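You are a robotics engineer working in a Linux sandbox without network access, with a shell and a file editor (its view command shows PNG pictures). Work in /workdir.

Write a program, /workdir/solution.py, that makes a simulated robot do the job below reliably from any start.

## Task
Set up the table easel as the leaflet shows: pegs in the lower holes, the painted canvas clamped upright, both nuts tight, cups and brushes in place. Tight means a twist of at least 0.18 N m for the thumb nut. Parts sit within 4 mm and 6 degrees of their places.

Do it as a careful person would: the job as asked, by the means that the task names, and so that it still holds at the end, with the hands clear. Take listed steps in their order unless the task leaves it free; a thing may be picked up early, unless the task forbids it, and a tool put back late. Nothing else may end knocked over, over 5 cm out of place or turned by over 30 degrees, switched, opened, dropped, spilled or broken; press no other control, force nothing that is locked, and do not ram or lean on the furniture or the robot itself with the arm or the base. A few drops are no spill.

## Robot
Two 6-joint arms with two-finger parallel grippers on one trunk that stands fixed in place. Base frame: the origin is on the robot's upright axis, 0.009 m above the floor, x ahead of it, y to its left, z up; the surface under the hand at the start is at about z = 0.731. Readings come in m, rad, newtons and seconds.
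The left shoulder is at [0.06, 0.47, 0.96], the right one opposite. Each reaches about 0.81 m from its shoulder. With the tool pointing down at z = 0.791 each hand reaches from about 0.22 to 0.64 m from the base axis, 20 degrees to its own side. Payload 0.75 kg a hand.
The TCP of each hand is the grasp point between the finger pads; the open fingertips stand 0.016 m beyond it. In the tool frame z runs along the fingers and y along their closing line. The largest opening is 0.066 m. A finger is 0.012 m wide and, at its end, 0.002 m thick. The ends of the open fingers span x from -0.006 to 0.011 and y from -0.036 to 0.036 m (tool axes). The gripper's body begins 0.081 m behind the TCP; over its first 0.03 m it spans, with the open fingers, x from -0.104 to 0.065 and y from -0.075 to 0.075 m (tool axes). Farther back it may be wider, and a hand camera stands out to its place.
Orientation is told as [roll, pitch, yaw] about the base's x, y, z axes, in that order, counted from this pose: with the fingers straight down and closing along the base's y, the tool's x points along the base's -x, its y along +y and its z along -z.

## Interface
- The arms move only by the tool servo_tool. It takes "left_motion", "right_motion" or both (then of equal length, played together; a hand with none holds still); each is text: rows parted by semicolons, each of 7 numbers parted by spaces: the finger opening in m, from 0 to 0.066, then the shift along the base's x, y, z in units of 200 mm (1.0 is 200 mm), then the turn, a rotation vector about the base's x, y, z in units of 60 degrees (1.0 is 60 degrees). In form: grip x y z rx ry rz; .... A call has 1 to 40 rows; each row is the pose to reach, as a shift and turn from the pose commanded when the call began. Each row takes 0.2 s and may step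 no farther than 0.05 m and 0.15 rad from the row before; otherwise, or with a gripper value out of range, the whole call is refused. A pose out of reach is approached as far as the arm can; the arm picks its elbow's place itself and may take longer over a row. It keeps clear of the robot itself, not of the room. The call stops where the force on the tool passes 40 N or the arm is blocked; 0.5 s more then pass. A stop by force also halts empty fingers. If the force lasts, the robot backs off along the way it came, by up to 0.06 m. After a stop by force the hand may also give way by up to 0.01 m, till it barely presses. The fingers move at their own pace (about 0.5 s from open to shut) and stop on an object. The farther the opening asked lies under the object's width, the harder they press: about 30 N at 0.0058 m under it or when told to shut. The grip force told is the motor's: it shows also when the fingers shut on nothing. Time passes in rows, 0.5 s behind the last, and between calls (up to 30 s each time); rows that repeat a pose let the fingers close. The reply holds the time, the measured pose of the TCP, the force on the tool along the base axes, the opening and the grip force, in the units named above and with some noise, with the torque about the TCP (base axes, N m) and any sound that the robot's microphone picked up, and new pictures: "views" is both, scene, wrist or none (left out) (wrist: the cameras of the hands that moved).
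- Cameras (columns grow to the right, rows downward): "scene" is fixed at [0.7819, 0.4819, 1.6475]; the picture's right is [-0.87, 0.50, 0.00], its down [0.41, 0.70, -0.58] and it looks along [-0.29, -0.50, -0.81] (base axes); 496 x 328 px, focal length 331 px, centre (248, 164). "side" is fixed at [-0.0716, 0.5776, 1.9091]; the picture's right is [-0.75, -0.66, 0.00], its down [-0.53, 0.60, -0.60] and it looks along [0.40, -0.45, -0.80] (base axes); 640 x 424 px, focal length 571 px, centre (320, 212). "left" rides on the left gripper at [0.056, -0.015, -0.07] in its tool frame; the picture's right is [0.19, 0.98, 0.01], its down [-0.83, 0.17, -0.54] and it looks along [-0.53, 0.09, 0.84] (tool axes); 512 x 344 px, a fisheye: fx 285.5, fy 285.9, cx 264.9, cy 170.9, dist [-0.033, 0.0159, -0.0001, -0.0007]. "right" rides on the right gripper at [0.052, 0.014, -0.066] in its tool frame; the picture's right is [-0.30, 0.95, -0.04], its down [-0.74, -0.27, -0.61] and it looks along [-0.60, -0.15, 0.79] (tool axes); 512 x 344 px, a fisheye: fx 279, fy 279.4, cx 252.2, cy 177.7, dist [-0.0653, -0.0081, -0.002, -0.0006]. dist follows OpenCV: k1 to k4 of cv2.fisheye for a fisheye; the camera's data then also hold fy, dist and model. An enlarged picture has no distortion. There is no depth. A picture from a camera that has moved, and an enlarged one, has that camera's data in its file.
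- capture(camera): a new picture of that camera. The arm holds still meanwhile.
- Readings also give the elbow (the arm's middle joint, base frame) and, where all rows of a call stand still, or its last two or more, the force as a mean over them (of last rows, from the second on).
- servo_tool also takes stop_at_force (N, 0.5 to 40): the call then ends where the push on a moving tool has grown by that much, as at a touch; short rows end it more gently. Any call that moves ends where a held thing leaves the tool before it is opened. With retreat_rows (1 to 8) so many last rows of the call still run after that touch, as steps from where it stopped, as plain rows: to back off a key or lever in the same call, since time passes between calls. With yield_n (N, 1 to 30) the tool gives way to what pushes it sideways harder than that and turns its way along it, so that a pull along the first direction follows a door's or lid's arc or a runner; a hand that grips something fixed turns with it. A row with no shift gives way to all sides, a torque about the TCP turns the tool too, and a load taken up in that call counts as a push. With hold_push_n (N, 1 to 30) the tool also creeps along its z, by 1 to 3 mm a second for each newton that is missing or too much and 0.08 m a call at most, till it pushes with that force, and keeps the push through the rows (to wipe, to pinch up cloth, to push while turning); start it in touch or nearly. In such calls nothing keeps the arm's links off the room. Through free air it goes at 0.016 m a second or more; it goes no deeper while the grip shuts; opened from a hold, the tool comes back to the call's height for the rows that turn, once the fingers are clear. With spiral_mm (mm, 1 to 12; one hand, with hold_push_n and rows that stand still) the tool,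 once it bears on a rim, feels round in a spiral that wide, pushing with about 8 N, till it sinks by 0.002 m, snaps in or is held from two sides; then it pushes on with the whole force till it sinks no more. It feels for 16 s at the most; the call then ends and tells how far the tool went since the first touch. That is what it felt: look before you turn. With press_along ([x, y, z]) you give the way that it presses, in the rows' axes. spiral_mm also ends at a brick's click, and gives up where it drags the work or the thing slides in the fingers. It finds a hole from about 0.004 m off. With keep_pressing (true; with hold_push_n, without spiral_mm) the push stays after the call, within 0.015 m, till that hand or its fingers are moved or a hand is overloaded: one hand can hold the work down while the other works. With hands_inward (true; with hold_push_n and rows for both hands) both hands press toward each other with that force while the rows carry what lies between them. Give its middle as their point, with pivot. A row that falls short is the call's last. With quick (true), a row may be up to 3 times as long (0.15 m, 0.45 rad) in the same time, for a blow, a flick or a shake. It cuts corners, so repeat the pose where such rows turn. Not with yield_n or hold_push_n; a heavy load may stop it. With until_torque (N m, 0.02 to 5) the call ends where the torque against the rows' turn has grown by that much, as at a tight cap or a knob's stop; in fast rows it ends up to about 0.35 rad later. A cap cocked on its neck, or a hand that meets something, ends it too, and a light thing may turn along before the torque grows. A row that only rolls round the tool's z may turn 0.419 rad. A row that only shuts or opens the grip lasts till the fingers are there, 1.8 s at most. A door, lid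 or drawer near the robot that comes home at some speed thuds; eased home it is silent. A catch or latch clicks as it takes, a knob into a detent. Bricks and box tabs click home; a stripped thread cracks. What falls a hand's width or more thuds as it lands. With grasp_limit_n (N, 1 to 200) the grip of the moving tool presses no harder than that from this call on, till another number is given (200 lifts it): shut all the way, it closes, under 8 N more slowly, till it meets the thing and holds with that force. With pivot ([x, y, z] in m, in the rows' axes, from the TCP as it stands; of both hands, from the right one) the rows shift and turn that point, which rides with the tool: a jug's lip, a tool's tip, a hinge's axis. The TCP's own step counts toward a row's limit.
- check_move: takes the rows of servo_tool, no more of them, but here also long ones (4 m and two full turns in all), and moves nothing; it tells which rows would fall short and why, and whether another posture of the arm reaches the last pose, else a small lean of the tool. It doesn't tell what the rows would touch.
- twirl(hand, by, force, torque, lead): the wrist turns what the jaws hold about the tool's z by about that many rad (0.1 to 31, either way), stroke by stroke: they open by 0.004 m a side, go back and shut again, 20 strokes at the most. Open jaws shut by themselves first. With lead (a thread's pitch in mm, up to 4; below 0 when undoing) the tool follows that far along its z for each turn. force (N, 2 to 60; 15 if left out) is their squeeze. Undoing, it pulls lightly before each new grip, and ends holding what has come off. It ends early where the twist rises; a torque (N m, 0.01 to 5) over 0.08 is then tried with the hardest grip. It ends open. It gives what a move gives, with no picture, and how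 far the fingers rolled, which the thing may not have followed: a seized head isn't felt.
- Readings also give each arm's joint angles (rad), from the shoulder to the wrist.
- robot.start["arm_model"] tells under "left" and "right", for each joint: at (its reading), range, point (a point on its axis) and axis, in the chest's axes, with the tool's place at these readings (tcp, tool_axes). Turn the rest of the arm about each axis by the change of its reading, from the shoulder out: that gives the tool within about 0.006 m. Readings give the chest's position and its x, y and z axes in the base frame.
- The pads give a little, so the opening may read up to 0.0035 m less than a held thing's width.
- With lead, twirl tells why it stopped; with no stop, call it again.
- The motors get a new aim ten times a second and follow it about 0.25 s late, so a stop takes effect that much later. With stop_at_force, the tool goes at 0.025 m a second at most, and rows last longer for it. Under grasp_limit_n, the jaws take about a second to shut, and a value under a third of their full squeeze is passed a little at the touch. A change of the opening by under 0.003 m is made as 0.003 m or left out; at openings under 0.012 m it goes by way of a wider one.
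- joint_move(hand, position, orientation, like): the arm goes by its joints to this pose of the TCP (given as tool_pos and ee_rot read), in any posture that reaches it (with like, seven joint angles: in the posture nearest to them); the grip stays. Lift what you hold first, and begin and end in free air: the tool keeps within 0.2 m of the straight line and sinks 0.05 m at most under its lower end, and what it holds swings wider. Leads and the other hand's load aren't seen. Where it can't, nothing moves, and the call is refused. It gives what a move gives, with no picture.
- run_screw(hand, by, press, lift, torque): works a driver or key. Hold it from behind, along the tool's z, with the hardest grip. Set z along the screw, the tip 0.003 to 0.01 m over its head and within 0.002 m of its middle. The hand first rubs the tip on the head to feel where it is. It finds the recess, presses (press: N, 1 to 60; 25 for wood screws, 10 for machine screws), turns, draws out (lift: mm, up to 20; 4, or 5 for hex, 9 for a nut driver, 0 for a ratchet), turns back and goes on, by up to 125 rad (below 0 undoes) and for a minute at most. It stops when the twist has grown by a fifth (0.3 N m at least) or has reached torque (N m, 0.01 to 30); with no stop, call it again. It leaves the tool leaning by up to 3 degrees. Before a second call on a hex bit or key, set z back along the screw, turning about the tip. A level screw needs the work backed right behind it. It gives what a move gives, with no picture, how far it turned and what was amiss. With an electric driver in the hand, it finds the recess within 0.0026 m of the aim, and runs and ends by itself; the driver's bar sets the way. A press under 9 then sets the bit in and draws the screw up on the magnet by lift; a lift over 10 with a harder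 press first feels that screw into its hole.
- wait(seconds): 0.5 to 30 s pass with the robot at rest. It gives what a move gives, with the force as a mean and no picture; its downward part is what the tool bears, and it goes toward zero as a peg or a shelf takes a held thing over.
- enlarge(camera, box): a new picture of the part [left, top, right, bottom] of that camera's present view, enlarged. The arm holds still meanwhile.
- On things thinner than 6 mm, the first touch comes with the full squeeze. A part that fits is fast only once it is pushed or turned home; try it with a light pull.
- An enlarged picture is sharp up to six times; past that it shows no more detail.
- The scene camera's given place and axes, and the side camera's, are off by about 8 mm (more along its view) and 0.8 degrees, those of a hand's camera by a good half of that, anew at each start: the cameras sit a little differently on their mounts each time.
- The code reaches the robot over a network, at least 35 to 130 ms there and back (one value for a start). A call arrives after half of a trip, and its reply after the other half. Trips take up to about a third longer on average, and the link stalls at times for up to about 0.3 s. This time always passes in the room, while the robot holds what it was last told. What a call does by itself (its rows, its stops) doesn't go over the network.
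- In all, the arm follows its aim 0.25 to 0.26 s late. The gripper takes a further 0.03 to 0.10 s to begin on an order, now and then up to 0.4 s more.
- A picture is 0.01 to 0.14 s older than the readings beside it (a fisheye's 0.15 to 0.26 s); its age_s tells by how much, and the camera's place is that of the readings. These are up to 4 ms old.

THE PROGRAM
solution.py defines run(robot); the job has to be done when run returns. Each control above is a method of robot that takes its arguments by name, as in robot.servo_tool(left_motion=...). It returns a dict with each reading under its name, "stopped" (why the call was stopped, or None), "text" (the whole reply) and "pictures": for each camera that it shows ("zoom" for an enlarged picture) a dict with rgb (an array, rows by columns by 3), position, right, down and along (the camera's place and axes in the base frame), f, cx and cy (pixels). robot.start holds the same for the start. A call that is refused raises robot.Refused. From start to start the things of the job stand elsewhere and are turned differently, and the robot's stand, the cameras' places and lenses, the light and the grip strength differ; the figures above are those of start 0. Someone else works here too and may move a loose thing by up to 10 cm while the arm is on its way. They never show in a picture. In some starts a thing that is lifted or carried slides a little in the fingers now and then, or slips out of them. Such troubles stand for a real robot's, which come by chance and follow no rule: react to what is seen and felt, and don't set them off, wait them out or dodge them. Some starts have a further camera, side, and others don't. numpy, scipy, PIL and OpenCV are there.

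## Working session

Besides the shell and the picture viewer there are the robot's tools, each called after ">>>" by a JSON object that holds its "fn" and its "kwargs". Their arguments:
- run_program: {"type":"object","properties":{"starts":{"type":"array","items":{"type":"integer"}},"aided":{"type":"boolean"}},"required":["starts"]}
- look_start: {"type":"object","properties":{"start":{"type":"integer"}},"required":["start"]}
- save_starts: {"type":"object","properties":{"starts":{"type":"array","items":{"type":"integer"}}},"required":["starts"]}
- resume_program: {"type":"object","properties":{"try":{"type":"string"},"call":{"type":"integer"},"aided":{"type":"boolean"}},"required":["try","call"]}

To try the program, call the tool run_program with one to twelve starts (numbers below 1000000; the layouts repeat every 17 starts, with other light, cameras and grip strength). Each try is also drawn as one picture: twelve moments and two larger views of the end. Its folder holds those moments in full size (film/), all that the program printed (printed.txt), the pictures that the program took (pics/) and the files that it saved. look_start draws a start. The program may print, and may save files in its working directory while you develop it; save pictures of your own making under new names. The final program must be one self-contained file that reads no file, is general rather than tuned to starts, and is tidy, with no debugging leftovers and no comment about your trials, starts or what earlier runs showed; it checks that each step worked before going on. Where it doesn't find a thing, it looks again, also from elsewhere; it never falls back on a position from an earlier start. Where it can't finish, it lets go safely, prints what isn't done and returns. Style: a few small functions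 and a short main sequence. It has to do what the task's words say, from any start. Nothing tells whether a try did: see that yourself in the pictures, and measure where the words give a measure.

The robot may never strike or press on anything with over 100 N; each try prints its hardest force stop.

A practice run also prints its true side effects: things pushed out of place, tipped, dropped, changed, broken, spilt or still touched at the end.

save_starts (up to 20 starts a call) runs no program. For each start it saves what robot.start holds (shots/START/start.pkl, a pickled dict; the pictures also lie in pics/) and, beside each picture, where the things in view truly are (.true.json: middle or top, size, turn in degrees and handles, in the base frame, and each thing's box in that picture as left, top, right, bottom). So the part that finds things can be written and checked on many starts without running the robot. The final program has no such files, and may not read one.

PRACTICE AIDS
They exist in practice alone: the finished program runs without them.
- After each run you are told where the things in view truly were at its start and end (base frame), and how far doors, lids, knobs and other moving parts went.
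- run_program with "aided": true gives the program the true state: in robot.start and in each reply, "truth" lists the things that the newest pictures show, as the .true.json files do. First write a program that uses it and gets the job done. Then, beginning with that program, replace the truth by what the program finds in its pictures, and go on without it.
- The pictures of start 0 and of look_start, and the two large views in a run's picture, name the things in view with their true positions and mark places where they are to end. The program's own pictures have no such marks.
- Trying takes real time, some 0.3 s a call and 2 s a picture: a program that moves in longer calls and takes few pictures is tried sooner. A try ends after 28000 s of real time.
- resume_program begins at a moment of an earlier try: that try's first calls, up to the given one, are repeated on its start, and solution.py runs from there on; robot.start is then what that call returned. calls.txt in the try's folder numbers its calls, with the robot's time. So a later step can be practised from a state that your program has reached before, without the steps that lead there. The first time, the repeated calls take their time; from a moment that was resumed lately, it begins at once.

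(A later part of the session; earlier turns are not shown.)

```bash
cd /workdir; head -60 runs/041_start3/log.txt | cut -c1-170; grep -A60 "STEP 9" runs/041_start14/log.txt | cut -c1-170 | head -48
```

```text
SURVEY 16 [0.18 0.27 0.36 0.06 0.1  0.04] [58 t130 cpu42]
  likeliest canvas (False,) 0.91 [ 582. -295.  750.] -95 tilt 0
  likeliest ledge (False,) 0.95 [451. 235. 751.] 100 tilt 0
  likeliest clamp (False,) 0.95 [539. 219. 751.] 83 tilt 0
  likeliest cross rail (False,) 0.89 [347. 263. 752.] 66 tilt 0
  likeliest upright (False,) 0.89 [591. -60. 750.] 85 tilt 0
  likeliest upright (False,) 0.86 [602.  79. 751.] 84 tilt 0
  likeliest cup (False,) 0.77 [ 355. -270.  751.] 0 tilt 1
  likeliest cup (False,) 0.78 [ 424. -452.  745.] 1 tilt 1
  likeliest head rail (False,) 0.89 [624. 337. 751.] 154 tilt 0
  likeliest blue brush (False,) 0.9 [ 483. -287.  751.] 3 tilt 0
  likeliest green brush (False,) 0.86 [ 488. -223.  751.] 0 tilt 0
  likeliest yellow brush (False,) 0.87 [ 455. -362.  751.] 3 tilt 0
  likeliest nut (False,) 0.85 [ 419. -276.  751.] 7 tilt 0
  likeliest nut (False,) 0.44 [307. -72. 752.] 1 tilt 1
    0 search nut moved [-0.6 -0.1  0.1 -0.5  1.  -0.5] sup 0.9 135
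  likeliest peg (False,) 0.61 [310. -34. 752.] 0 tilt 0
    0 search peg moved [-0.3  0.2  0.  -0.1  0.2 -0.2] sup 0.89 99
  likeliest peg (False,) 0.61 [310. -34. 752.] 0 tilt 0
    0 search peg moved [-0.1  0.2  0.  -0.3  0.1  0. ] sup 0.9 123
  likeliest peg (False,) 0.25 [ 291. -229.  751.] 4 tilt 0
    0 search peg moved [ 0.   0.6  0.   0.1 -0.1 -0.2] sup 0.86 97
  likeliest peg (False,) 0.29 [ 291. -229.  751.] 0 tilt 1
    0 search peg moved [-0.1  0.3 -0.2  0.4  0.2  0. ] sup 0.91 130
STATE s0 call 220 time 432.6
STEP 0 upright [220 t433 cpu84]
    0 locate upright moved [-0.2 -0.8 -0.2 -0.2  0.2 -2.6] sup 0.83 624
  plan [227 t446 cpu85] upright 1.0 left pad [ 0.  0. 70.] z [ 0.   -0.74 -0.67] y [1. 0. 0.] seat
    0 take upright moved [-0.5  0.1 -1.3  0.  -0.   0. ] sup 0.89 265
    1 check_hold upright moved [-0.7  0.1 -0.1  0.  -0.   0. ] sup 0.55 122
  plan [242 t465 cpu86] upright 0.22 left pad [ 0.  0. 70.] z [ 0.   -0.74 -0.67] y [1. 0. 0.] seat
    1 find_base base moved [ 0.4  0.3  0.   0.   0.  -0. ] sup 0.9 802
    2 line_up upright moved [2.5 0.6 2.2 0.5 0.3 0.1] sup 0.85 328
    register [-0.2  0.4 -0.1] [ 0.1  0.2 -0.1]
    3 line_up upright moved [-0.1  0.6 -0.5  0.   0.   0. ] sup 0.9 199
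    sink [0. 0.] 0 [ 0.1  0.1 39. ] -> [ 0.6  2.  35.6] [ 0.7  0.1 -0.5] F [-2. -3.  7.] w 16.9 32.7 [264 t499 cpu87]
    sink [1.4 0. ] 0 [ 1.9  0.2 39.1] -> [ 2.7  2.3 36.4] [ 0.9 -0.  -0.3] F [-1. -1.  8.] w 16.9 32.4 [271 t506 cpu87]
    sink [-1.4  0. ] 0 [-1.2  0.2 39.8] -> [-0.6  1.2  1.7] [ 0.7  0.2 -0.3] F [-1. -1.  6.] w 16.7 32.6 [283 t518 cpu87]
    register [0.7 0.  0.3] [ 0.5  0.  -0.5]
    4 misplacement upright moved [-1.1  0.3  0.2  0.6  0.4  3.3] sup 0.69 660
  MISPLACED upright [-0.8  0.1  1.7] tilt 0.3
STATE s1 call 292 time 530.2
STEP 1 upright [292 t530 cpu88]
    4 locate upright moved [ 0.1 -0.1  0.2  0.  -0.1 -0.2] sup 0.86 602
  plan [302 t553 cpu89] upright 1.15 right pad [ 0.  0. 70.] z [ 0.   -0.74 -0.67] y [1. 0. 0.] seat
    4 take upright moved [-0.1  0.3 -0.5 -0.   0.   0. ] sup 0.9 285
    5 check_hold upright moved [-2.2  0.4  0.   0.   0.2 -0. ] sup 0.56 135
  plan [316 t567 cpu89] upright 0.19 right pad [ 0.  0. 70.] z [ 0.   -0.74 -0.67] y [1. 0. 0.] seat
    5 find_base base moved [-0.1 -0.1  0.  -0.   0.   0. ] sup 0.93 527
    6 line_up upright moved [-0.9 -0.2  0.5 -0.  -0.5 -0. ] sup 0.75 308
    register [ 0.5 -0.2  0.5] [0.5 0.4 0.5]
    7 line_up upright moved [ 0.5 -0.3  0.4 -0.   0.  -0. ] sup 0.77 174
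    sink [0. 0.] 0 [-0.5  0.1 38.1] -> [0.1 0.6 1.8] [ 0.6 -0.1  0.1] F [ 7. -7.  8.] w 16.7 33.1 [344 t619 cpu91]
    register [ 0.2 -0.4  0.1] [-0.1  0.1 -0. ]
    8 misplacement upright moved [-1.5  0.1  1.   0.2  0.3 -0.9] sup 0.61 402
  MISPLACED upright [ 0.1 -1.   2.5] tilt 0.4
STATE s2 call 353 time 632.0
STEP 2 cross rail [353 t632 cpu92]
    8 locate cross rail moved [ 0.7  0.4 -0.7 -0.2 -0.3 -0. ] sup 0.91 523
  plan [362 t650 cpu94] cross rail 1.26 left pad [-78.   0.   9.] z [ 0.59  0.   -0.81] y [-0. -1. -0.] seat
STEP 9 nut [763 t1237 cpu133]
    32 locate nut moved [ 0.8  0.3  0.3  0.5 -1.7 -1.2] sup 0.83 48
  plan [771 t1254 cpu134] nut 0.5 right pad [ 0.  0. 10.] z [ 0.1   0.   -0.99] y [-0. -1. -0.] seat
    32 take nut moved [-0.3 -0.2  0.1 -0.   0.   0. ] sup 0.86 63
    32 check_hold nut moved [ 0.3 -0.4 -0.4 -0.4  0.1  0. ] sup 0.72 55
  plan [782 t1270 cpu136] nut 0.2 right pad [-0. -0. 10.] z [ 0.1  0.  -1. ] y [ 0. -1. -0.] seat
    32 find_base base moved [ 0.2 -0.6 -0.   0.  -0.   0. ] sup 0.85 310
    33 line_up nut moved [-0.   0.7  0.2  0.6  0.1  0.1] sup 0.78 167
    register [0. 0. 0.] [0.1 0.1 0.2]
    34 line_up nut moved [ 0.1  0.1  0.3 -0.  -0.   0. ] sup 0.79 110
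    sink [0. 0.] 0 [ 0.1 -0.1  6.3] -> [ 1.6 -0.6 -0.1] [-0.3 -0.3 -0.3] F [ 2. -1. 11.] w 25.4 33.0 [803 t1309 cpu137]
    register [0. 0. 0.] [0. 0. 0.]
    35 misplacement nut moved [-2.  -0.5 -0.3 -0.6 -0.3  3.7] sup 0.78 141
  MISPLACED nut [ 1.3  1.5 -0.1] tilt 0.5
STATE n9 call 812 time 1320.4
    35 __init__ nut moved [ -1.6   0.5  -0.2   3.    0.2 -14.8] sup 0.83 72
    stroke 1 right (180, 6, 0.04) True 177 [ 0.61 -0.87 -2.51] [823 t1340 cpu139]
    stroke 2 right (36, 2, 0.5) False 108 [ 0.94  0.04 -0.31] [829 t1355 cpu139]
    stroke 3 right (36, 2, 0.5) False 108 [-0.7  -0.43  1.11] [833 t1363 cpu139]
    stroke 4 right (36, 2, 0.27) False 108 [ 0.74 -0.57  0.27] [837 t1372 cpu139]
    stroke 5 right (36, 2, 0.27) False 108 [ 0.13 -0.1   0.08] [841 t1380 cpu139]
    stroke 6 right (36, 2, 0.27) False 108 [-0.02 -1.06 -0.25] [845 t1388 cpu139]
    register [ 0.5 -0.6  0.7] [0. 0. 0.]
    36 misplacement nut moved [ 0.8 -1.   0.4 -0.1 -0.3 -1.3] sup 0.85 160
  MISPLACED nut [-0.3  0.8  0.3] tilt 0.4
    36 __init__ nut moved [-0.8  0.2 -1.   0.3  0.3  0.3] sup 0.84 72
    stroke 1 right (180, 6, 0.04) True 177 [ 0.4  -0.51 -2.52] [862 t1415 cpu142]
    stroke 2 right (36, 2, 0.5) False 108 [-0.06 -0.28  0.17] [868 t1431 cpu142]
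    stroke 3 right (36, 2, 0.5) False 108 [-1.41 -0.14  0.56] [872 t1439 cpu142]
    stroke 4 right (36, 2, 0.27) False 108 [-1.28 -0.4  -1.68] [876 t1447 cpu142]
    stroke 5 right (36, 2, 0.27) False 108 [-1.39 -0.4  -0.25] [880 t1456 cpu142]
    stroke 6 right (36, 2, 0.27) False 108 [ 0.37 -1.    0.01] [884 t1464 cpu142]
    register [ 0.6 -0.3  0.7] [0. 0. 0.]
    37 misplacement nut moved [ 0.3 -0.2  0.7 -0.2 -0.4 -0.7] sup 0.87 151
  MISPLACED nut [-0.3  1.3  0. ] tilt 0.6
    37 __init__ nut moved [-0.6  0.2 -1.   0.3  0.3  0. ] sup 0.85 71
    stroke 1 right (180, 6, 0.04) True 177 [ 1.23 -0.74 -2.34] [902 t1491 cpu144]
    stroke 2 right (36, 2, 0.5) False 108 [ 0.03  0.23 -1.59] [908 t1507 cpu144]
    stroke 3 right (36, 2, 0.5) False 108 [-0.29 -0.77  0.15] [912 t1515 cpu144]
    stroke 4 right (36, 2, 0.27) False 108 [ 0.7  -1.11 -0.21] [916 t1524 cpu144]
    stroke 5 right (36, 2, 0.27) False 108 [-0.23 -0.17  0.69] [920 t1532 cpu144]
    stroke 6 right (36, 2, 0.27) False 108 [ 0.93 -0.8   0.05] [924 t1540 cpu144]
    register [0. 0. 0.] [0. 0. 0.]
    38 misplacement nut moved [ 0.4 -0.2 -0.1 -0.1 -0.2 -0.1] sup 0.88 156
  MISPLACED nut [-0.3  1.7 -1.1] tilt 0.6
    38 __init__ nut moved [-0.3 -0.1 -0.6  0.   0.3 -0.2] sup 0.84 73
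    stroke 1 right (180, 6, 0.04) True 177 [ 0.52 -1.05 -0.44] [944 t1571 cpu147]
    stroke 2 right (36, 2, 0.5) False 108 [ 0.07 -0.16  1.91] [950 t1586 cpu147]
```

```bash
cd /workdir && for s in 8 14; do grep -E "STEP|MISPL|sink|TROUB|CALL|plan|stroke 1 " runs/041_start$s/log.txt | grep -v "^STEP" | sed 's/ cpu[0-9]*//; s/  */ /g; s/ y \[[^]]*\]//' | cut -c1-150 | head -62; echo; done
```

```text
 plan [127 t264] upright 0.97 right pad [ 0. 0. 70.] z [-0.74 0. -0.67] seat
 plan [138 t280] upright 0.22 right pad [-0. -0. 70.] z [-0.77 -0. -0.63] seat
 sink [0. 0.] 0 [ 0. 0.3 38.6] -> [-1.1 0.2 0.8] [-0.1 0.4 -0.3] F [ 0. -1. 7.] w 13.2 28.1 [164 t321]
 MISPLACED upright [-0.1 -0.2 0.7] tilt 0.6
 plan [181 t352] upright 1.49 right pad [ 0. 0. 115.] z [ 0.87 0. -0.5 ] seat
 plan [191 t362] upright 0.22 right pad [ -1. -0. 115.] z [ 0.87 0. -0.5 ] seat
 sink [0. 0.] 0 [ 0.4 0.4 37.1] -> [-1.5 0.6 1.5] [-0.2 0.9 -0.7] F [ 1. -0. 10.] w 13.2 28.3 [218 t409]
 MISPLACED upright [-2.4 0.5 1.5] tilt 1.1
 plan [235 t438] cross rail 1.49 left pad [78. 0. 9.] z [-0.74 0. -0.67] seat
 plan [249 t453] cross rail 0.66 left pad [78. 0. 9.] z [-0.74 -0. -0.67] seat
 sink [0. 0.] 0 [ 0.5 -0.8 202.4] -> [ 0.4 0.1 -0.3] [-0.3 -0.3 -0.1] F [-7. -1. 4.] w 26.9 28.0 [293 t514]
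 MISPLACED cross rail [0.8 0.4 0. ] tilt 0.2
 plan [310 t542] peg 1.04 right pad [ 1. 0. 25.] z [ 0.41 0. -0.91] seat
 plan [320 t553] peg 0.49 right pad [ 1. 0. 25.] z [ 0.4 -0. -0.91] seat
 sink [0. 0.] 0 [-0.4 -0.2 19.3] -> [-1.2 -0.4 -0.8] [-0.2 0.2 -0.1] F [3. 4. 9.] w 12.6 27.4 [346 t596]
 MISPLACED peg [-0.6 0.4 0.5] tilt 1.8
 plan [361 t618] peg 1.43 right pad [ 0. 0. 28.] z [ 0.21 0. -0.98] seat
 plan [371 t630] peg 0.43 right pad [ 0. 0. 28.] z [ 0.21 -0. -0.98] seat
 sink [0. 0.] 0 [ 0.1 -0.2 19. ] -> [-0.5 -0.4 -2. ] [0. 0. 0.1] F [3. 3. 9.] w 12.6 28.0 [399 t679]
 MISPLACED peg [-0.2 -0.3 -1.5] tilt 1.1
 plan [416 t706] ledge 3.64 left pad [0. 0. 9.] z [ 0.21 0. -0.98] 619
 plan [426 t723] ledge 3.26 left pad [ 1. -0. 10.] z [ 0.21 -0. -0.98] 620
 plan [451 t767] ledge 0.35 right pad [79. -0. 8.] z [-0.75 -0. -0.66] seat
 sink [0. 0.] 0 [ -0.4 0.3 170.7] -> [-1.1 -0.3 -1.4] [ 0.2 0.2 -0.1] F [ 1. -4. 6.] w 47.3 27.9 [482 t821]
 MISPLACED ledge [-1.3 0.2 -1.6] tilt 2.4
 plan [497 t842] canvas 0.58 right pad [ 0. 0. 88.] z [ 0. 0. -1.] seat
 plan [508 t857] canvas 0.38 right pad [ 0. 0. 88.] z [ 0. 0. -1.] seat
 sink [0. 0.] 0 [ 0.8 -0.4 8.5] -> [-0.2 0.7 0.5] [ 0.5 -0.1 -0.2] F [-3. 4. 4.] w 11.2 24.0 [529 t901]
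 MISPLACED canvas [ 0.3 0.7 -0.2] tilt 0.3
 plan [545 t926] clamp 1.3 left pad [-30. 0. 11.] z [ 0.74 0. -0.67] seat
 plan [555 t938] clamp 0.79 left pad [-30. -0. 11.] z [ 0.74 0. -0.67] seat
 sink [0. 0.] 0 [-0. 1. 61.9] -> [-0.2 2.7 -0.3] [-0. -0.4 0.2] F [-1. -0. 3.] w 44.2 27.8 [595 t985]
 MISPLACED clamp [ 0.1 0.2 -0.4] tilt 1.4
 plan [610 t1004] head rail 1.24 left pad [-30. 0. 9.] z [ 0.87 0. -0.5 ] seat
 plan [621 t1021] head rail 0.35 left pad [-30. 0. 9.] z [ 0.87 -0. -0.49] seat
 sink [0. 0.] 0 [-0.1 0.7 27.3] -> [ 2.3 1.1 -0.1] [-0.2 -0.6 0.4] F [ 3. 2. -1.] w 21.0 28.1 [646 t1057]
 MISPLACED head rail [3. 2.1 0.6] tilt 0.2
 TROUBLE [655 t1069] ('the head rail does not sit right',) ['_run_module_as_main', '_run_code', '<module>', 'run', 'install', 'confirm']
 plan [664 t1087] head rail 0.54 right pad [0. 0. 9.] z [ 0.74 0. -0.67] seat
 plan [675 t1104] head rail 0.27 right pad [-1. -0. 9.] z [ 0.75 0. -0.67] seat
 sink [0. 0.] 0 [ 0.1 1. 25.1] -> [-1. 1. -0.7] [ 0.1 0.7 -0.3] F [1. 1. 7.] w 21.0 28.0 [700 t1141]
 MISPLACED head rail [-0.8 2. 0.1] tilt 0.3
 plan [715 t1164] nut 0.71 right pad [ 0. 0. 10.] z [ 0.41 0. -0.91] seat
 plan [725 t1175] nut 0.26 right pad [ 0. -0. 10.] z [ 0.45 -0. -0.9 ] seat
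 sink [0. 0.] 0 [-0.3 0.4 5.3] -> [-0.4 -0.6 -1.4] [-0. 0.1 -0.1] F [-1. 4. 3.] w 26.0 28.6 [751 t1218]
 MISPLACED nut [0.1 1.7 0. ] tilt 0.5
 stroke 1 right (120, 6, 0.04) True 118 [ 3.55 -2.37 -0.07] [771 t1248]
 MISPLACED nut [ 0.7 1.9 -0.6] tilt 0.2
 stroke 1 right (120, 6, 0.04) True 118 [ 2.87 -1.75 0.37] [810 t1323]
 MISPLACED nut [-0.8 2.5 -1.1] tilt 0.7
 stroke 1 right (120, 6, 0.04) False 120 [-0.25 1.24 3.63] [850 t1404]
 MISPLACED nut [-1. 2.9 -2.2] tilt 0.6
 stroke 1 right (120, 6, 0.04) True 118 [ 1.84 -1.3 -0.76] [898 t1507]
 MISPLACED nut [-1. 2.8 -2.8] tilt 0.7
 TROUBLE [927 t1567] ('the nut is not tight',) ['_run_module_as_main', '_run_code', '<module>', 'run', 'tighten']

 plan [128 t264] upright 0.94 right pad [ 0. 0. 70.] z [ 0. 0.74 -0.67] seat
 plan [140 t277] upright 0.22 right pad [ 0. -0. 70.] z [ 0. 0.74 -0.67] seat
 sink [0. 0.] 0 [-0.1 -0.4 38.5] -> [ 0.1 -6.2 33.9] [-1.3 0.4 0.6] F [-4. 4. 12.] w 16.8 33.3 [161 t313]
 sink [0. 0.] 12 [ 0.1 -6.2 33.9] -> [-1.6 0.7 -1.8] [0. 0.1 0.2] F [-9. 9. 25.] w 16.8 32.5 [165 t317]
 MISPLACED upright [-0.2 0.1 1.6] tilt 0.3
 plan [183 t350] upright 1.49 left pad [ 0. 0. 70.] z [-0.87 0. -0.5 ] seat
 plan [194 t365] upright 0.42 left pad [-0. 0. 70.] z [-0.87 0. -0.5 ] seat
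 sink [0. 0.] 0 [ 0.6 0. 37.7] -> [-1.3 -0.4 1.5] [0. 0.7 0.3] F [10. 4. 10.] w 12.9 33.0 [227 t411]
 MISPLACED upright [0.3 0.2 0.7] tilt 0.3
 plan [243 t438] cross rail 1.3 left pad [-78. 0. 9.] z [ 0.59 0. -0.81] seat
CALL 257 servo_tool ['stopped in row 5 (left hand): the held thing left the tool; the commanded pose is now the measured one']
 TROUBLE [257 t453] ('the cross rail has slipped from the fingers',) ['<module>', 'run', 'install', 'fetch', 'take', 'check_hold']
 plan [286 t495] cross rail 1.32 left pad [-78. 0. 9.] z [ 0.59 0. -0.81] seat
 plan [300 t509] cross rail 0.56 left pad [-79. 0. 9.] z [ 0.57 0. -0.82] seat
 sink [0. 0.] 0 [ -0.4 -0.9 203.2] -> [-1.3 -1.8 0.4] [-0.4 0.4 0.2] F [3. 1. 4.] w 26.7 32.8 [339 t566]
 MISPLACED cross rail [-0.9 -1.4 -0.1] tilt 0.2
 plan [356 t593] peg 1.85 right pad [ 1. 0. 26.] z [ 0.74 0. -0.67] seat
 plan [366 t606] peg 1.09 right pad [ 1. 0. 26.] z [ 0.74 0. -0.67] seat
 sink [0. 0.] 0 [-0.3 -0.2 18.5] -> [-1. 0.7 -1. ] [-0.4 -0.4 0.3] F [ 3. -3. 9.] w 12.5 32.6 [395 t660]
 MISPLACED peg [ 0.2 -0.5 -1.1] tilt 1.8
 TROUBLE [417 t695] ('the peg has gone',) ['_run_code', '<module>', 'run', 'install', 'fetch', 'locate']
 plan [444 t735] peg 3.19 right pad [ 2. 0. 29.] z [ 0.87 0. -0.5 ] seat
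 plan [458 t756] peg 4.86 right pad [ 1. 0. 29.] z [ 0.85 0. -0.53] ('stand', [-0.078, 0.056, 0.02])
 sink [0. 0.] 0 [-1.1 0.2 3. ] -> [-0.2 -1.6 0.7] [-0.4 0.6 0.3] F [-2. 3. 10.] w 12.5 33.2 [466 t770]
 plan [476 t785] peg 2.62 right pad [ 2. 0. 29.] z [ 0.87 0. -0.5 ] seat
 plan [491 t804] peg 1.4 right pad [ 2. 0. 29.] z [ 0.86 0. -0.5 ] seat
 sink [0. 0.] 0 [-0.2 -0. 19.3] -> [-0.5 0.2 -0.2] [-0.5 -0.6 0.1] F [ 5. -3. 8.] w 12.5 32.9 [516 t853]
 MISPLACED peg [ 0. -1.2 -1.5] tilt 0.6
 plan [533 t881] ledge 3.47 left pad [30. 0. 9.] z [ 0. 0. -1.] 339
 plan [545 t897] ledge 3.07 left pad [30. -0. 9.] z [-0.01 -0. -1. ] 340
 plan [567 t938] ledge 0.23 right pad [-78. 0. 9.] z [ 0.75 -0. -0.66] seat
 sink [0. 0.] 0 [ -0.5 0.4 172.3] -> [ 1. -0.8 -0.2] [-0.1 -0.3 0.1] F [-2. 1. 6.] w 47.2 32.7 [600 t992]
 MISPLACED ledge [ 0.7 -0. -1.2] tilt 3.2
 plan [615 t1014] canvas 0.5 right pad [ 0. 0. 88.] z [ 0. 0. -1.] seat
 plan [626 t1030] canvas 0.3 right pad [-0. 0. 87.] z [-0.04 0. -1. ] seat
 sink [0. 0.] 0 [ 0.9 0.5 10.7] -> [ 1.4 -3. 1.1] [-0.6 -0.5 -0.3] F [-0. -1. 12.] w 11.2 20.5 [646 t1066]
 MISPLACED canvas [ 1.1 -2.2 1.9] tilt 0.9
 plan [663 t1093] clamp 0.75 left pad [30. 0. 11.] z [-0.59 0. -0.81] seat
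 plan [674 t1107] clamp 0.28 left pad [30. 0. 11.] z [-0.59 -0. -0.81] seat
 sink [0. 0.] 0 [-0.5 -0. 65.3] -> [-0.5 0.4 0.5] [-0.1 0.4 -0. ] F [2. 1. 4.] w 44.2 32.9 [702 t1151]
 MISPLACED clamp [-0.6 0.4 0.1] tilt 0.5
 plan [717 t1174] head rail 0.95 left pad [30. 0. 9.] z [-0.59 0. -0.81] seat
 plan [731 t1190] head rail 0.27 left pad [30. 0. 9.] z [-0.59 -0. -0.81] seat
 sink [0. 0.] 0 [ 0.5 0.2 26.5] -> [-1.2 -0.2 -0.2] [-0.2 0.4 -0.1] F [-1. -2. 7.] w 20.8 32.9 [754 t1226]
 MISPLACED head rail [-0.6 0.1 0.6] tilt 0.6
 plan [771 t1254] nut 0.5 right pad [ 0. 0. 10.] z [ 0.1 0. -0.99] seat
 plan [782 t1270] nut 0.2 right pad [-0. -0. 10.] z [ 0.1 0. -1. ] seat
 sink [0. 0.] 0 [ 0.1 -0.1 6.3] -> [ 1.6 -0.6 -0.1] [-0.3 -0.3 -0.3] F [ 2. -1. 11.] w 25.4 33.0 [803 t1309]
 MISPLACED nut [ 1.3 1.5 -0.1] tilt 0.5
 stroke 1 right (180, 6, 0.04) True 177 [ 0.61 -0.87 -2.51] [823 t1340]
 MISPLACED nut [-0.3 0.8 0.3] tilt 0.4
 stroke 1 right (180, 6, 0.04) True 177 [ 0.4 -0.51 -2.52] [862 t1415]
 MISPLACED nut [-0.3 1.3 0. ] tilt 0.6
 stroke 1 right (180, 6, 0.04) True 177 [ 1.23 -0.74 -2.34] [902 t1491]
 MISPLACED nut [-0.3 1.7 -1.1] tilt 0.6
 stroke 1 right (180, 6, 0.04) True 177 [ 0.52 -1.05 -0.44] [944 t1571]
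 MISPLACED nut [-0. 1.7 -0.9] tilt 0.7
 TROUBLE [973 t1628] ('the nut is not tight',) ['_run_module_as_main', '_run_code', '<module>', 'run', 'tighten']
```

```bash
cd /workdir && wc -l src/*.py && cat src/a_geometry.py src/b_parts.py
```

```text
  246 src/a_geometry.py
  101 src/b_parts.py
  247 src/c_arm.py
  235 src/d_vision.py
  155 src/e_plan.py
  185 src/ee_grips.py
  281 src/f_bench.py
  137 src/g_search.py
  248 src/h_skills.py
   85 src/i_nuts.py
   51 src/j_main.py
 1971 total
import contextlib
import functools

import cv2
import numpy as np
from scipy.optimize import least_squares
from scipy.spatial.distance import cdist
from scipy.spatial.transform import Rotation

MM = 0.001
DEG = np.pi / 180
X, Y, Z = np.eye(3)


# ---------------------------------------------------------------- poses

def turn(vector):
    """Rotation matrix of a rotation vector."""
    return cv2.Rodrigues(np.asarray(vector, float))[0]


def turn_of(matrix):
    """Rotation vector of a rotation matrix."""
    return Rotation.from_matrix(matrix[:3, :3]).as_rotvec()


def pose(place=(0, 0, 0), axes=None):
    result = np.eye(4)
    result[:3, 3] = place
    if axes is not None:
        result[:3, :3] = axes
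    return result


def flat_pose(x, y, z, yaw=0.0):
    return pose((x, y, z), turn(Z * yaw))


def inverse(p):
    return pose(-p[:3, :3].T @ p[:3, 3], p[:3, :3].T)


def carry(p, points):
    """Points given in the frame p, told in the frame that p is given in."""
    return np.asarray(points, float) @ p[:3, :3].T + p[:3, 3]


def shifted(p, shift):
    return pose(p[:3, 3] + shift, p[:3, :3])


def nudged(p, twist, about=None):
    """p turned by twist[3:] about a point (its origin if none), then shifted by twist[:3]."""
    about = p[:3, 3] if about is None else about
    r = turn(twist[3:])
    return pose(r @ (p[:3, 3] - about) + about + twist[:3], r @ p[:3, :3])


def squared(p):
    """p without the skew that rounding leaves in its axes."""
    return pose(p[:3, 3], turn(turn_of(p)))


def twist_to(start, end):
    return np.r_[end[:3, 3] - start[:3, 3], turn_of(end[:3, :3] @ start[:3, :3].T)]


def yaw_of(p):
    return np.arctan2(p[1, 0], p[0, 0])


def norm(v):
    return np.linalg.norm(v, axis=-1)


def unit(v):
    v = np.asarray(v, float)
    return v / (norm(v)[..., None] + 1e-12)


def wrapped(angle, period=2 * np.pi):
    return (angle + period / 2) % period - period / 2


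# ---------------------------------------------------------------- shapes

class Shape:
    """A part as a camera sees it (points on its edges) and as boxes that fill it. Built in mm."""

    def __init__(self):
        self.rows = np.zeros((0, 17))   # point, tangent, two face normals, radius, dark side, weight
        self.boxes = []                 # middle and half sizes of boxes that hold it
        self.cores = []                 # the same of boxes that it fills
        self.spots = np.zeros((0, 3))   # where it has a telling colour
        self.blunt = 0.4 * MM           # how far its edges may seem to lie from these
        self.tint = None                # how that colour departs from the mat's

    def edge(self, a, b, face, other=None, dark=(0, 0, 0), radius=0.0, gap=3.0):
        a, b = np.array(a, float), np.array(b, float)
        count = max(1, int(round(norm(b - a) / gap)))
        points = a + (b - a) * ((np.arange(count) + 0.5) / count)[:, None]
        rest = np.r_[unit(b - a), face, face if other is None else other, radius * MM, dark, 6 / (count + 5)]
        self.rows = np.vstack([self.rows, np.c_[points * MM, np.tile(rest, (count, 1))]])
        return self

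    def solid(self, low, high, filled=1):
        low, high = np.array([low, high], float) * MM
        self.boxes.append((pose((low + high) / 2), (high - low) / 2))
        self.cores.append((pose((low + high) / 2), (high - low) / 2 * filled))
        return self

    def join(self, other, at):
        rows = other.rows.copy()
        rows[:, :3] = carry(at, rows[:, :3])
        for column in (3, 6, 9, 13):
            rows[:, column:column + 3] = rows[:, column:column + 3] @ at[:3, :3].T
        self.rows = np.vstack([self.rows, rows])
        self.boxes += [(at @ middle, half) for middle, half in other.boxes]
        self.cores += [(at @ middle, half) for middle, half in other.cores]
        self.spots, self.tint = carry(at, other.spots), other.tint
        return self

    def coloured(self, tint, radii, *heights):
        angles = np.arange(6) * 60 * DEG
        self.spots = np.array([(*np.multiply(radii, (np.cos(a), np.sin(a))), z) for a in angles for z in heights]) * MM
        self.tint = tint
        return self

    def prism(self, section, x0, x1, gap=4.0):
        """Edges of a bar along x whose section runs counter-clockwise in (y, z)."""
        corners = np.c_[np.zeros(len(section)), section]
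        ahead = np.roll(corners, -1, 0)
        faces = np.cross(unit(ahead - corners), X)
        for a, b, face, before in zip(corners, ahead, faces, np.roll(faces, 1, 0)):
            self.edge(a + X * x0, a + X * x1, face, before, gap=gap * 1.5)
            self.edge(a + X * x0, b + X * x0, face, -X, gap=gap / 2)
            self.edge(a + X * x1, b + X * x1, face, X, gap=gap / 2)
        return self

    def block(self, low, high, gap=4.0):
        (x0, y0, z0), (x1, y1, z1) = low, high
        return self.prism([(y0, z0), (y1, z0), (y1, z1), (y0, z1)], x0, x1, gap).solid(low, high)

    def slot(self, x, y, z, length, width, dark=True):
        """A rectangle in a level face: the rim of a hole, unless it isn't dark inside."""
        corners = np.array([(-1, -1, 0), (1, -1, 0), (1, 1, 0), (-1, 1, 0)]) * (length / 2, width / 2, 0)
        for a, b in zip(corners, np.roll(corners, -1, 0)):
            self.edge(a + (x, y, z), b + (x, y, z), Z, dark=-unit(a + b) * dark, gap=1.5)
        return self

    def ring(self, centre, radius, face=Z, wall=False, dark=False, count=20):
        """A circle in a face: the rim of a hole, or with wall that of a cylinder's end."""
        u = unit(np.cross(face, (0.3, 0.5, 0.8)))
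        v = np.cross(face, u)
        for angle in np.arange(count) * 2 * np.pi / count:
            out = u * np.cos(angle) + v * np.sin(angle)
            point, tangent = np.array(centre) + out * radius, np.cross(face, out) * 0.1
            self.edge(point - tangent, point + tangent, face, out if wall else face, -out * dark)
        return self

    def rod(self, z0, z1, radius, gap=2.0):
        """A cylinder along z, with both its flanks."""
        for side in (radius, -radius):
            self.edge((0, 0, z0 + 1.5), (0, 0, z1 - 1.5), Z, radius=side, gap=gap)
        return self.solid((-radius, -radius, z0), (radius, radius, z1), (0.7, 0.7, 1))

    def outline(self, eye):
        """Edge points that face an eye (in the part's frame): point, tangent, dark side, weight."""
        point, tangent, face, other, radius, dark, weight = np.split(self.rows, [3, 6, 9, 12, 13, 16], 1)
        sight = unit(eye - point)
        point = point + radius * unit(np.cross(tangent, sight))
        less, more = np.sort([(face * sight).sum(1), (other * sight).sum(1)], 0)
        keep = ((less > 0.15) | (less * more < 0) | (radius[:, 0] != 0)) & (norm(np.cross(tangent, sight)) > 0.2)
        return point[keep], tangent[keep], dark[keep], weight[keep, 0]

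    def hides(self, eye, points, grow=-0.3 * MM):
        """Which points (in the part's frame) lie behind the part, seen from the eye."""
        hidden = np.zeros(len(points), bool)
        for middle, half in self.cores:
            start = carry(inverse(middle), eye)
            sight = (points - eye) @ middle[:3, :3] + 1e-12
            a, b = (-half - grow - start) / sight, (half + grow - start) / sight
            enter, leave = np.minimum(a, b).max(1), np.maximum(a, b).min(1)
            hidden |= (enter < leave) & (enter < 1) & (leave > 0)
        return hidden


# ---------------------------------------------------------------- pictures

class View:
    """A picture, its lens and the pose of its camera."""

    def __init__(self, picture):
        self.rgb = np.ascontiguousarray(picture["rgb"])
        u, _, v = np.linalg.svd(np.array([picture["right"], picture["down"], picture["along"]]).T)
        self.pose = pose(picture["position"], u @ v)
        self.focus = np.array([picture["f"], picture.get("fy", picture["f"])])
        self.centre = np.array([picture["cx"], picture["cy"]]) - 0.5
        self.dist = np.array(picture["dist"]) if picture.get("model") == "fisheye" else None
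        self.size = np.array(self.rgb.shape[1::-1])
        self.free = np.ones(self.rgb.shape[:2], np.uint8)
        self.cast = np.zeros(2)         # the mat's colour in this picture

    def bend(self, angle):
        return angle * (1 + np.polyval(np.r_[self.dist[::-1], 0], angle ** 2))

    def pixels(self, points):
        local = (np.asarray(points) - self.pose[:3, 3]) @ self.pose[:3, :3]
        if self.dist is None:
            flat = local[..., :2] / np.maximum(local[..., 2:], 1e-6)
        else:
            off = norm(local[..., :2]) + 1e-12
            angle = np.arctan2(off, local[..., 2])
            flat = local[..., :2] * (np.where(angle < 1.2, self.bend(angle), 9) / off)[..., None]
        return flat * self.focus + self.centre

    def rays(self, pixels):
        flat = (np.asarray(pixels, float) - self.centre) / self.focus
        off = norm(flat) + 1e-12
        if self.dist is None:
            angle = np.arctan(off)
        else:
            table = np.linspace(0, 1.3, 600)
            angle = np.interp(off, self.bend(table), table)
        local = np.concatenate([flat * (np.sin(angle) / off)[..., None], np.cos(angle)[..., None]], -1)
        return local @ self.pose[:3, :3].T

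    def blurred(self, sigma):
        return blur(self, round(3 * np.log2(max(sigma / 0.7, 1))))

    def shows(self, pixels):
        return sample(self.free, pixels, cv2.INTER_NEAREST, cv2.BORDER_CONSTANT) > 0


@functools.lru_cache(24)
def blur(view, grade):
    return cv2.GaussianBlur(np.float32(view.rgb), (0, 0), 0.7 * 2 ** (grade / 3))


def sample(image, pixels, how=cv2.INTER_LINEAR, border=cv2.BORDER_REPLICATE):
    """The image's values at an array of (column, row) places."""
    flat = np.clip(pixels, -1e4, 1e4).reshape(-1, 2).astype(np.float32)
    count = len(flat)
    grid = np.resize(flat, (count // 1024 + 1, 1024, 2)) if count else np.zeros((1, 1, 2), np.float32)
    values = cv2.remap(image, grid, None, how, borderMode=border)
    return values.reshape((-1,) + image.shape[2:])[:count].reshape(pixels.shape[:-1] + image.shape[2:])


# ---------------------------------------------------------------- the kit (mm)
# A part's frame: x along the easel toward its brush end, y toward its back, z up from the part's foot.

FEET, PLATE, SOCKET_FLOOR, SOCKET_HEIGHT = 1.3, 20.2, 2.6, 38
SOCKETS = [pose(np.array([x, -5.6, PLATE]) * MM, turn(-X * 10 * DEG)) for x in (-60, 60)]
CUP_PLACES = [(-122, -35), (-122, 35)]
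BRUSH_PLACES = {"yellow brush": (126, -46), "green brush": (126, 0), "blue brush": (126, 46)}
PEG_HOLES, SHOULDER, STUD_TIP = (59, 99), 212.2, 235


def base_shape():
    shape = Shape().block((-148, -75, 0), (148, 75, PLATE), gap=5)
    socket = Shape().prism([(-16.8, -3), (16.8, 3), (16.8, SOCKET_HEIGHT), (-16.8, SOCKET_HEIGHT)], -18.85, 18.85, 3)
    socket.solid((-18.85, -16.8, 0), (18.85, 16.8, SOCKET_HEIGHT)).slot(0, 0, SOCKET_HEIGHT, 18.2, 14.1)
    for place in SOCKETS:
        shape.join(socket, place)
    for place in CUP_PLACES:
        shape.ring((*place, PLATE), 17.0, dark=True, count=40)
    for place in BRUSH_PLACES.values():
        shape.ring((*place, PLATE), 5.9, dark=True)
    return shape


def upright_shape():
    shape = Shape().block((-8.9, -6.9, 0), (8.9, 6.9, 204.5), 3).rod(SHOULDER, STUD_TIP, 3, gap=1.5)
    shape.solid((-6.6, -4.5, 204.5), (6.6, 4.5, SHOULDER))
    shape.slot(0, 0, SHOULDER, 13.2, 9, dark=False).ring((0, 0, STUD_TIP), 2, wall=True, count=10)
    for height in PEG_HOLES:
        for side in (1, -1):
            shape.ring((0, 6.9 * side, height), 2.9, Y * side, dark=True)
    return shape


def rail_shape(section, solids, holes_at, top):
    shape = Shape().prism(section, -87.8, 87.8, 3)
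    for y0, y1, z0, z1 in solids:
        shape.solid((-87.8, y0, z0), (87.8, y1, z1))
    return shape.slot(-60, holes_at, top, 19.6, 15.6).slot(60, holes_at, top, 19.6, 15.6)


def head_rail_shape():
    shape = Shape().block((-77.9, -10.9, 0), (77.9, 10.9, 11.9), 3)
    return shape.ring((-60, 0, 11.9), 4.45, dark=True).ring((60, 0, 11.9), 4.45, dark=True)


def peg_shape():
    shape = Shape().rod(0, 16, 3, gap=1).rod(16, 34, 7, gap=1).coloured((0.55, -0.05), 3, 21, 28)
    return shape.ring((0, 0, 0), 2.5, -Z, True, count=10).ring((0, 0, 16), 7, -Z, True).ring((0, 0, 34), 5.5, Z, True)


def nut_shape():
    corners = [(13.5 * np.cos(angle), 13.5 * np.sin(angle)) for angle in np.arange(12) * 30 * DEG]
    shape = Shape().join(Shape().prism(corners, 4, 15, 4), pose(axes=turn(-Y * 90 * DEG)))
    shape.coloured((0.08, 0.45), 8, 14)
    return shape.ring((0, 0, 15), 3.3, dark=True).solid((-13.3, -13.3, 0), (13.3, 13.3, 15), (0.7, 0.7, 1))


def cup_shape():
    shape = Shape().rod(0, 38, 16.8).ring((0, 0, 0.7), 16.3, -Z, True, count=40)
    shape.ring((0, 0, 1.3), 15.7, count=40).blunt = 0.8 * MM
    shape.cores = [(flat_pose(0, 0, 19 * MM, angle) @ pose(X * 15.9 * MM), np.array([0.5, 4.5, 19]) * MM)
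                   for angle in np.arange(12) * 30 * DEG]
    return shape.ring((0, 0, 38), 17.4, Z, True, count=40).coloured((-0.15, -0.23), 9, 35)


def brush_shape(height, radius, tint):
    shape = Shape().rod(0, height - 36, 6).rod(height - 29, height - 13, radius).ring((0, 0, 0.5), 5.5, -Z, True)
    shape.ring((0, 0, height - 36), 6, -Z, True).ring((0, 0, height), radius + 0.6, Z, True)
    shape.coloured(tint, 1, *range(21, height - 36, 14))
    return shape.solid((-radius, -radius, height - 36), (radius, radius, height), (0.7, 0.7, 1))


def mat_shape():
    """The project board with the holders that are fixed on it: x away from the robot, z up from its face."""
    shape = Shape().block((-170, -400, -6), (170, 400, 0), 8)
    for x, ys, depth, width in ((125, (100, -40), 30, 34), (35, (-210, -275, -340), 28, 28),
                                (-135, (-200, -255), 22, 22), (135, (-275,), 28, 166)):
        for y in ys:
            shape.block((x - depth / 2, y - width / 2, 0), (x + depth / 2, y + width / 2, 12), 10)
    return shape


BASE, MAT = base_shape(), mat_shape()
SHAPES = {
    "upright": upright_shape(),
    "cross rail": rail_shape([(-14, 0), (14, 0), (14, 13.9), (-14, 13.9)], [(-14, 14, 0, 13.9)], 0, 13.9),
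    "ledge": rail_shape([(-24, 0), (24, 0), (24, 13.9), (-14, 13.9), (-14, 20.8), (-24, 20.8)],
                        [(-24, 24, 0, 13.9), (-24, -14, 0, 20.8)], 10, 13.9),
    "clamp": rail_shape([(-22.4, 0), (-16.4, 0), (-16.4, 6), (16.5, 6), (16.5, 0), (22.4, 0), (22.4, 19.9), (-22.4, 19.9)],
                        [(-22.4, 22.4, 6, 19.9), (-22.4, -16.4, 0, 8), (16.5, 22.4, 0, 8)], 6.5, 19.9),
    "head rail": head_rail_shape(),
    "peg": peg_shape(),
    "canvas": Shape().block((-74.8, -6, 0), (74.8, 6, 100), 3).coloured((-0.12, -0.17), (60, 0), 98),
    "nut": nut_shape(),
    "cup": cup_shape(),
    "yellow brush": brush_shape(101, 5, (0.14, 0.55)),
    "green brush": brush_shape(111, 6.5, (-0.5, 0.25)),
    "blue brush": brush_shape(121, 8, (-0.36, -0.52)),
}
```

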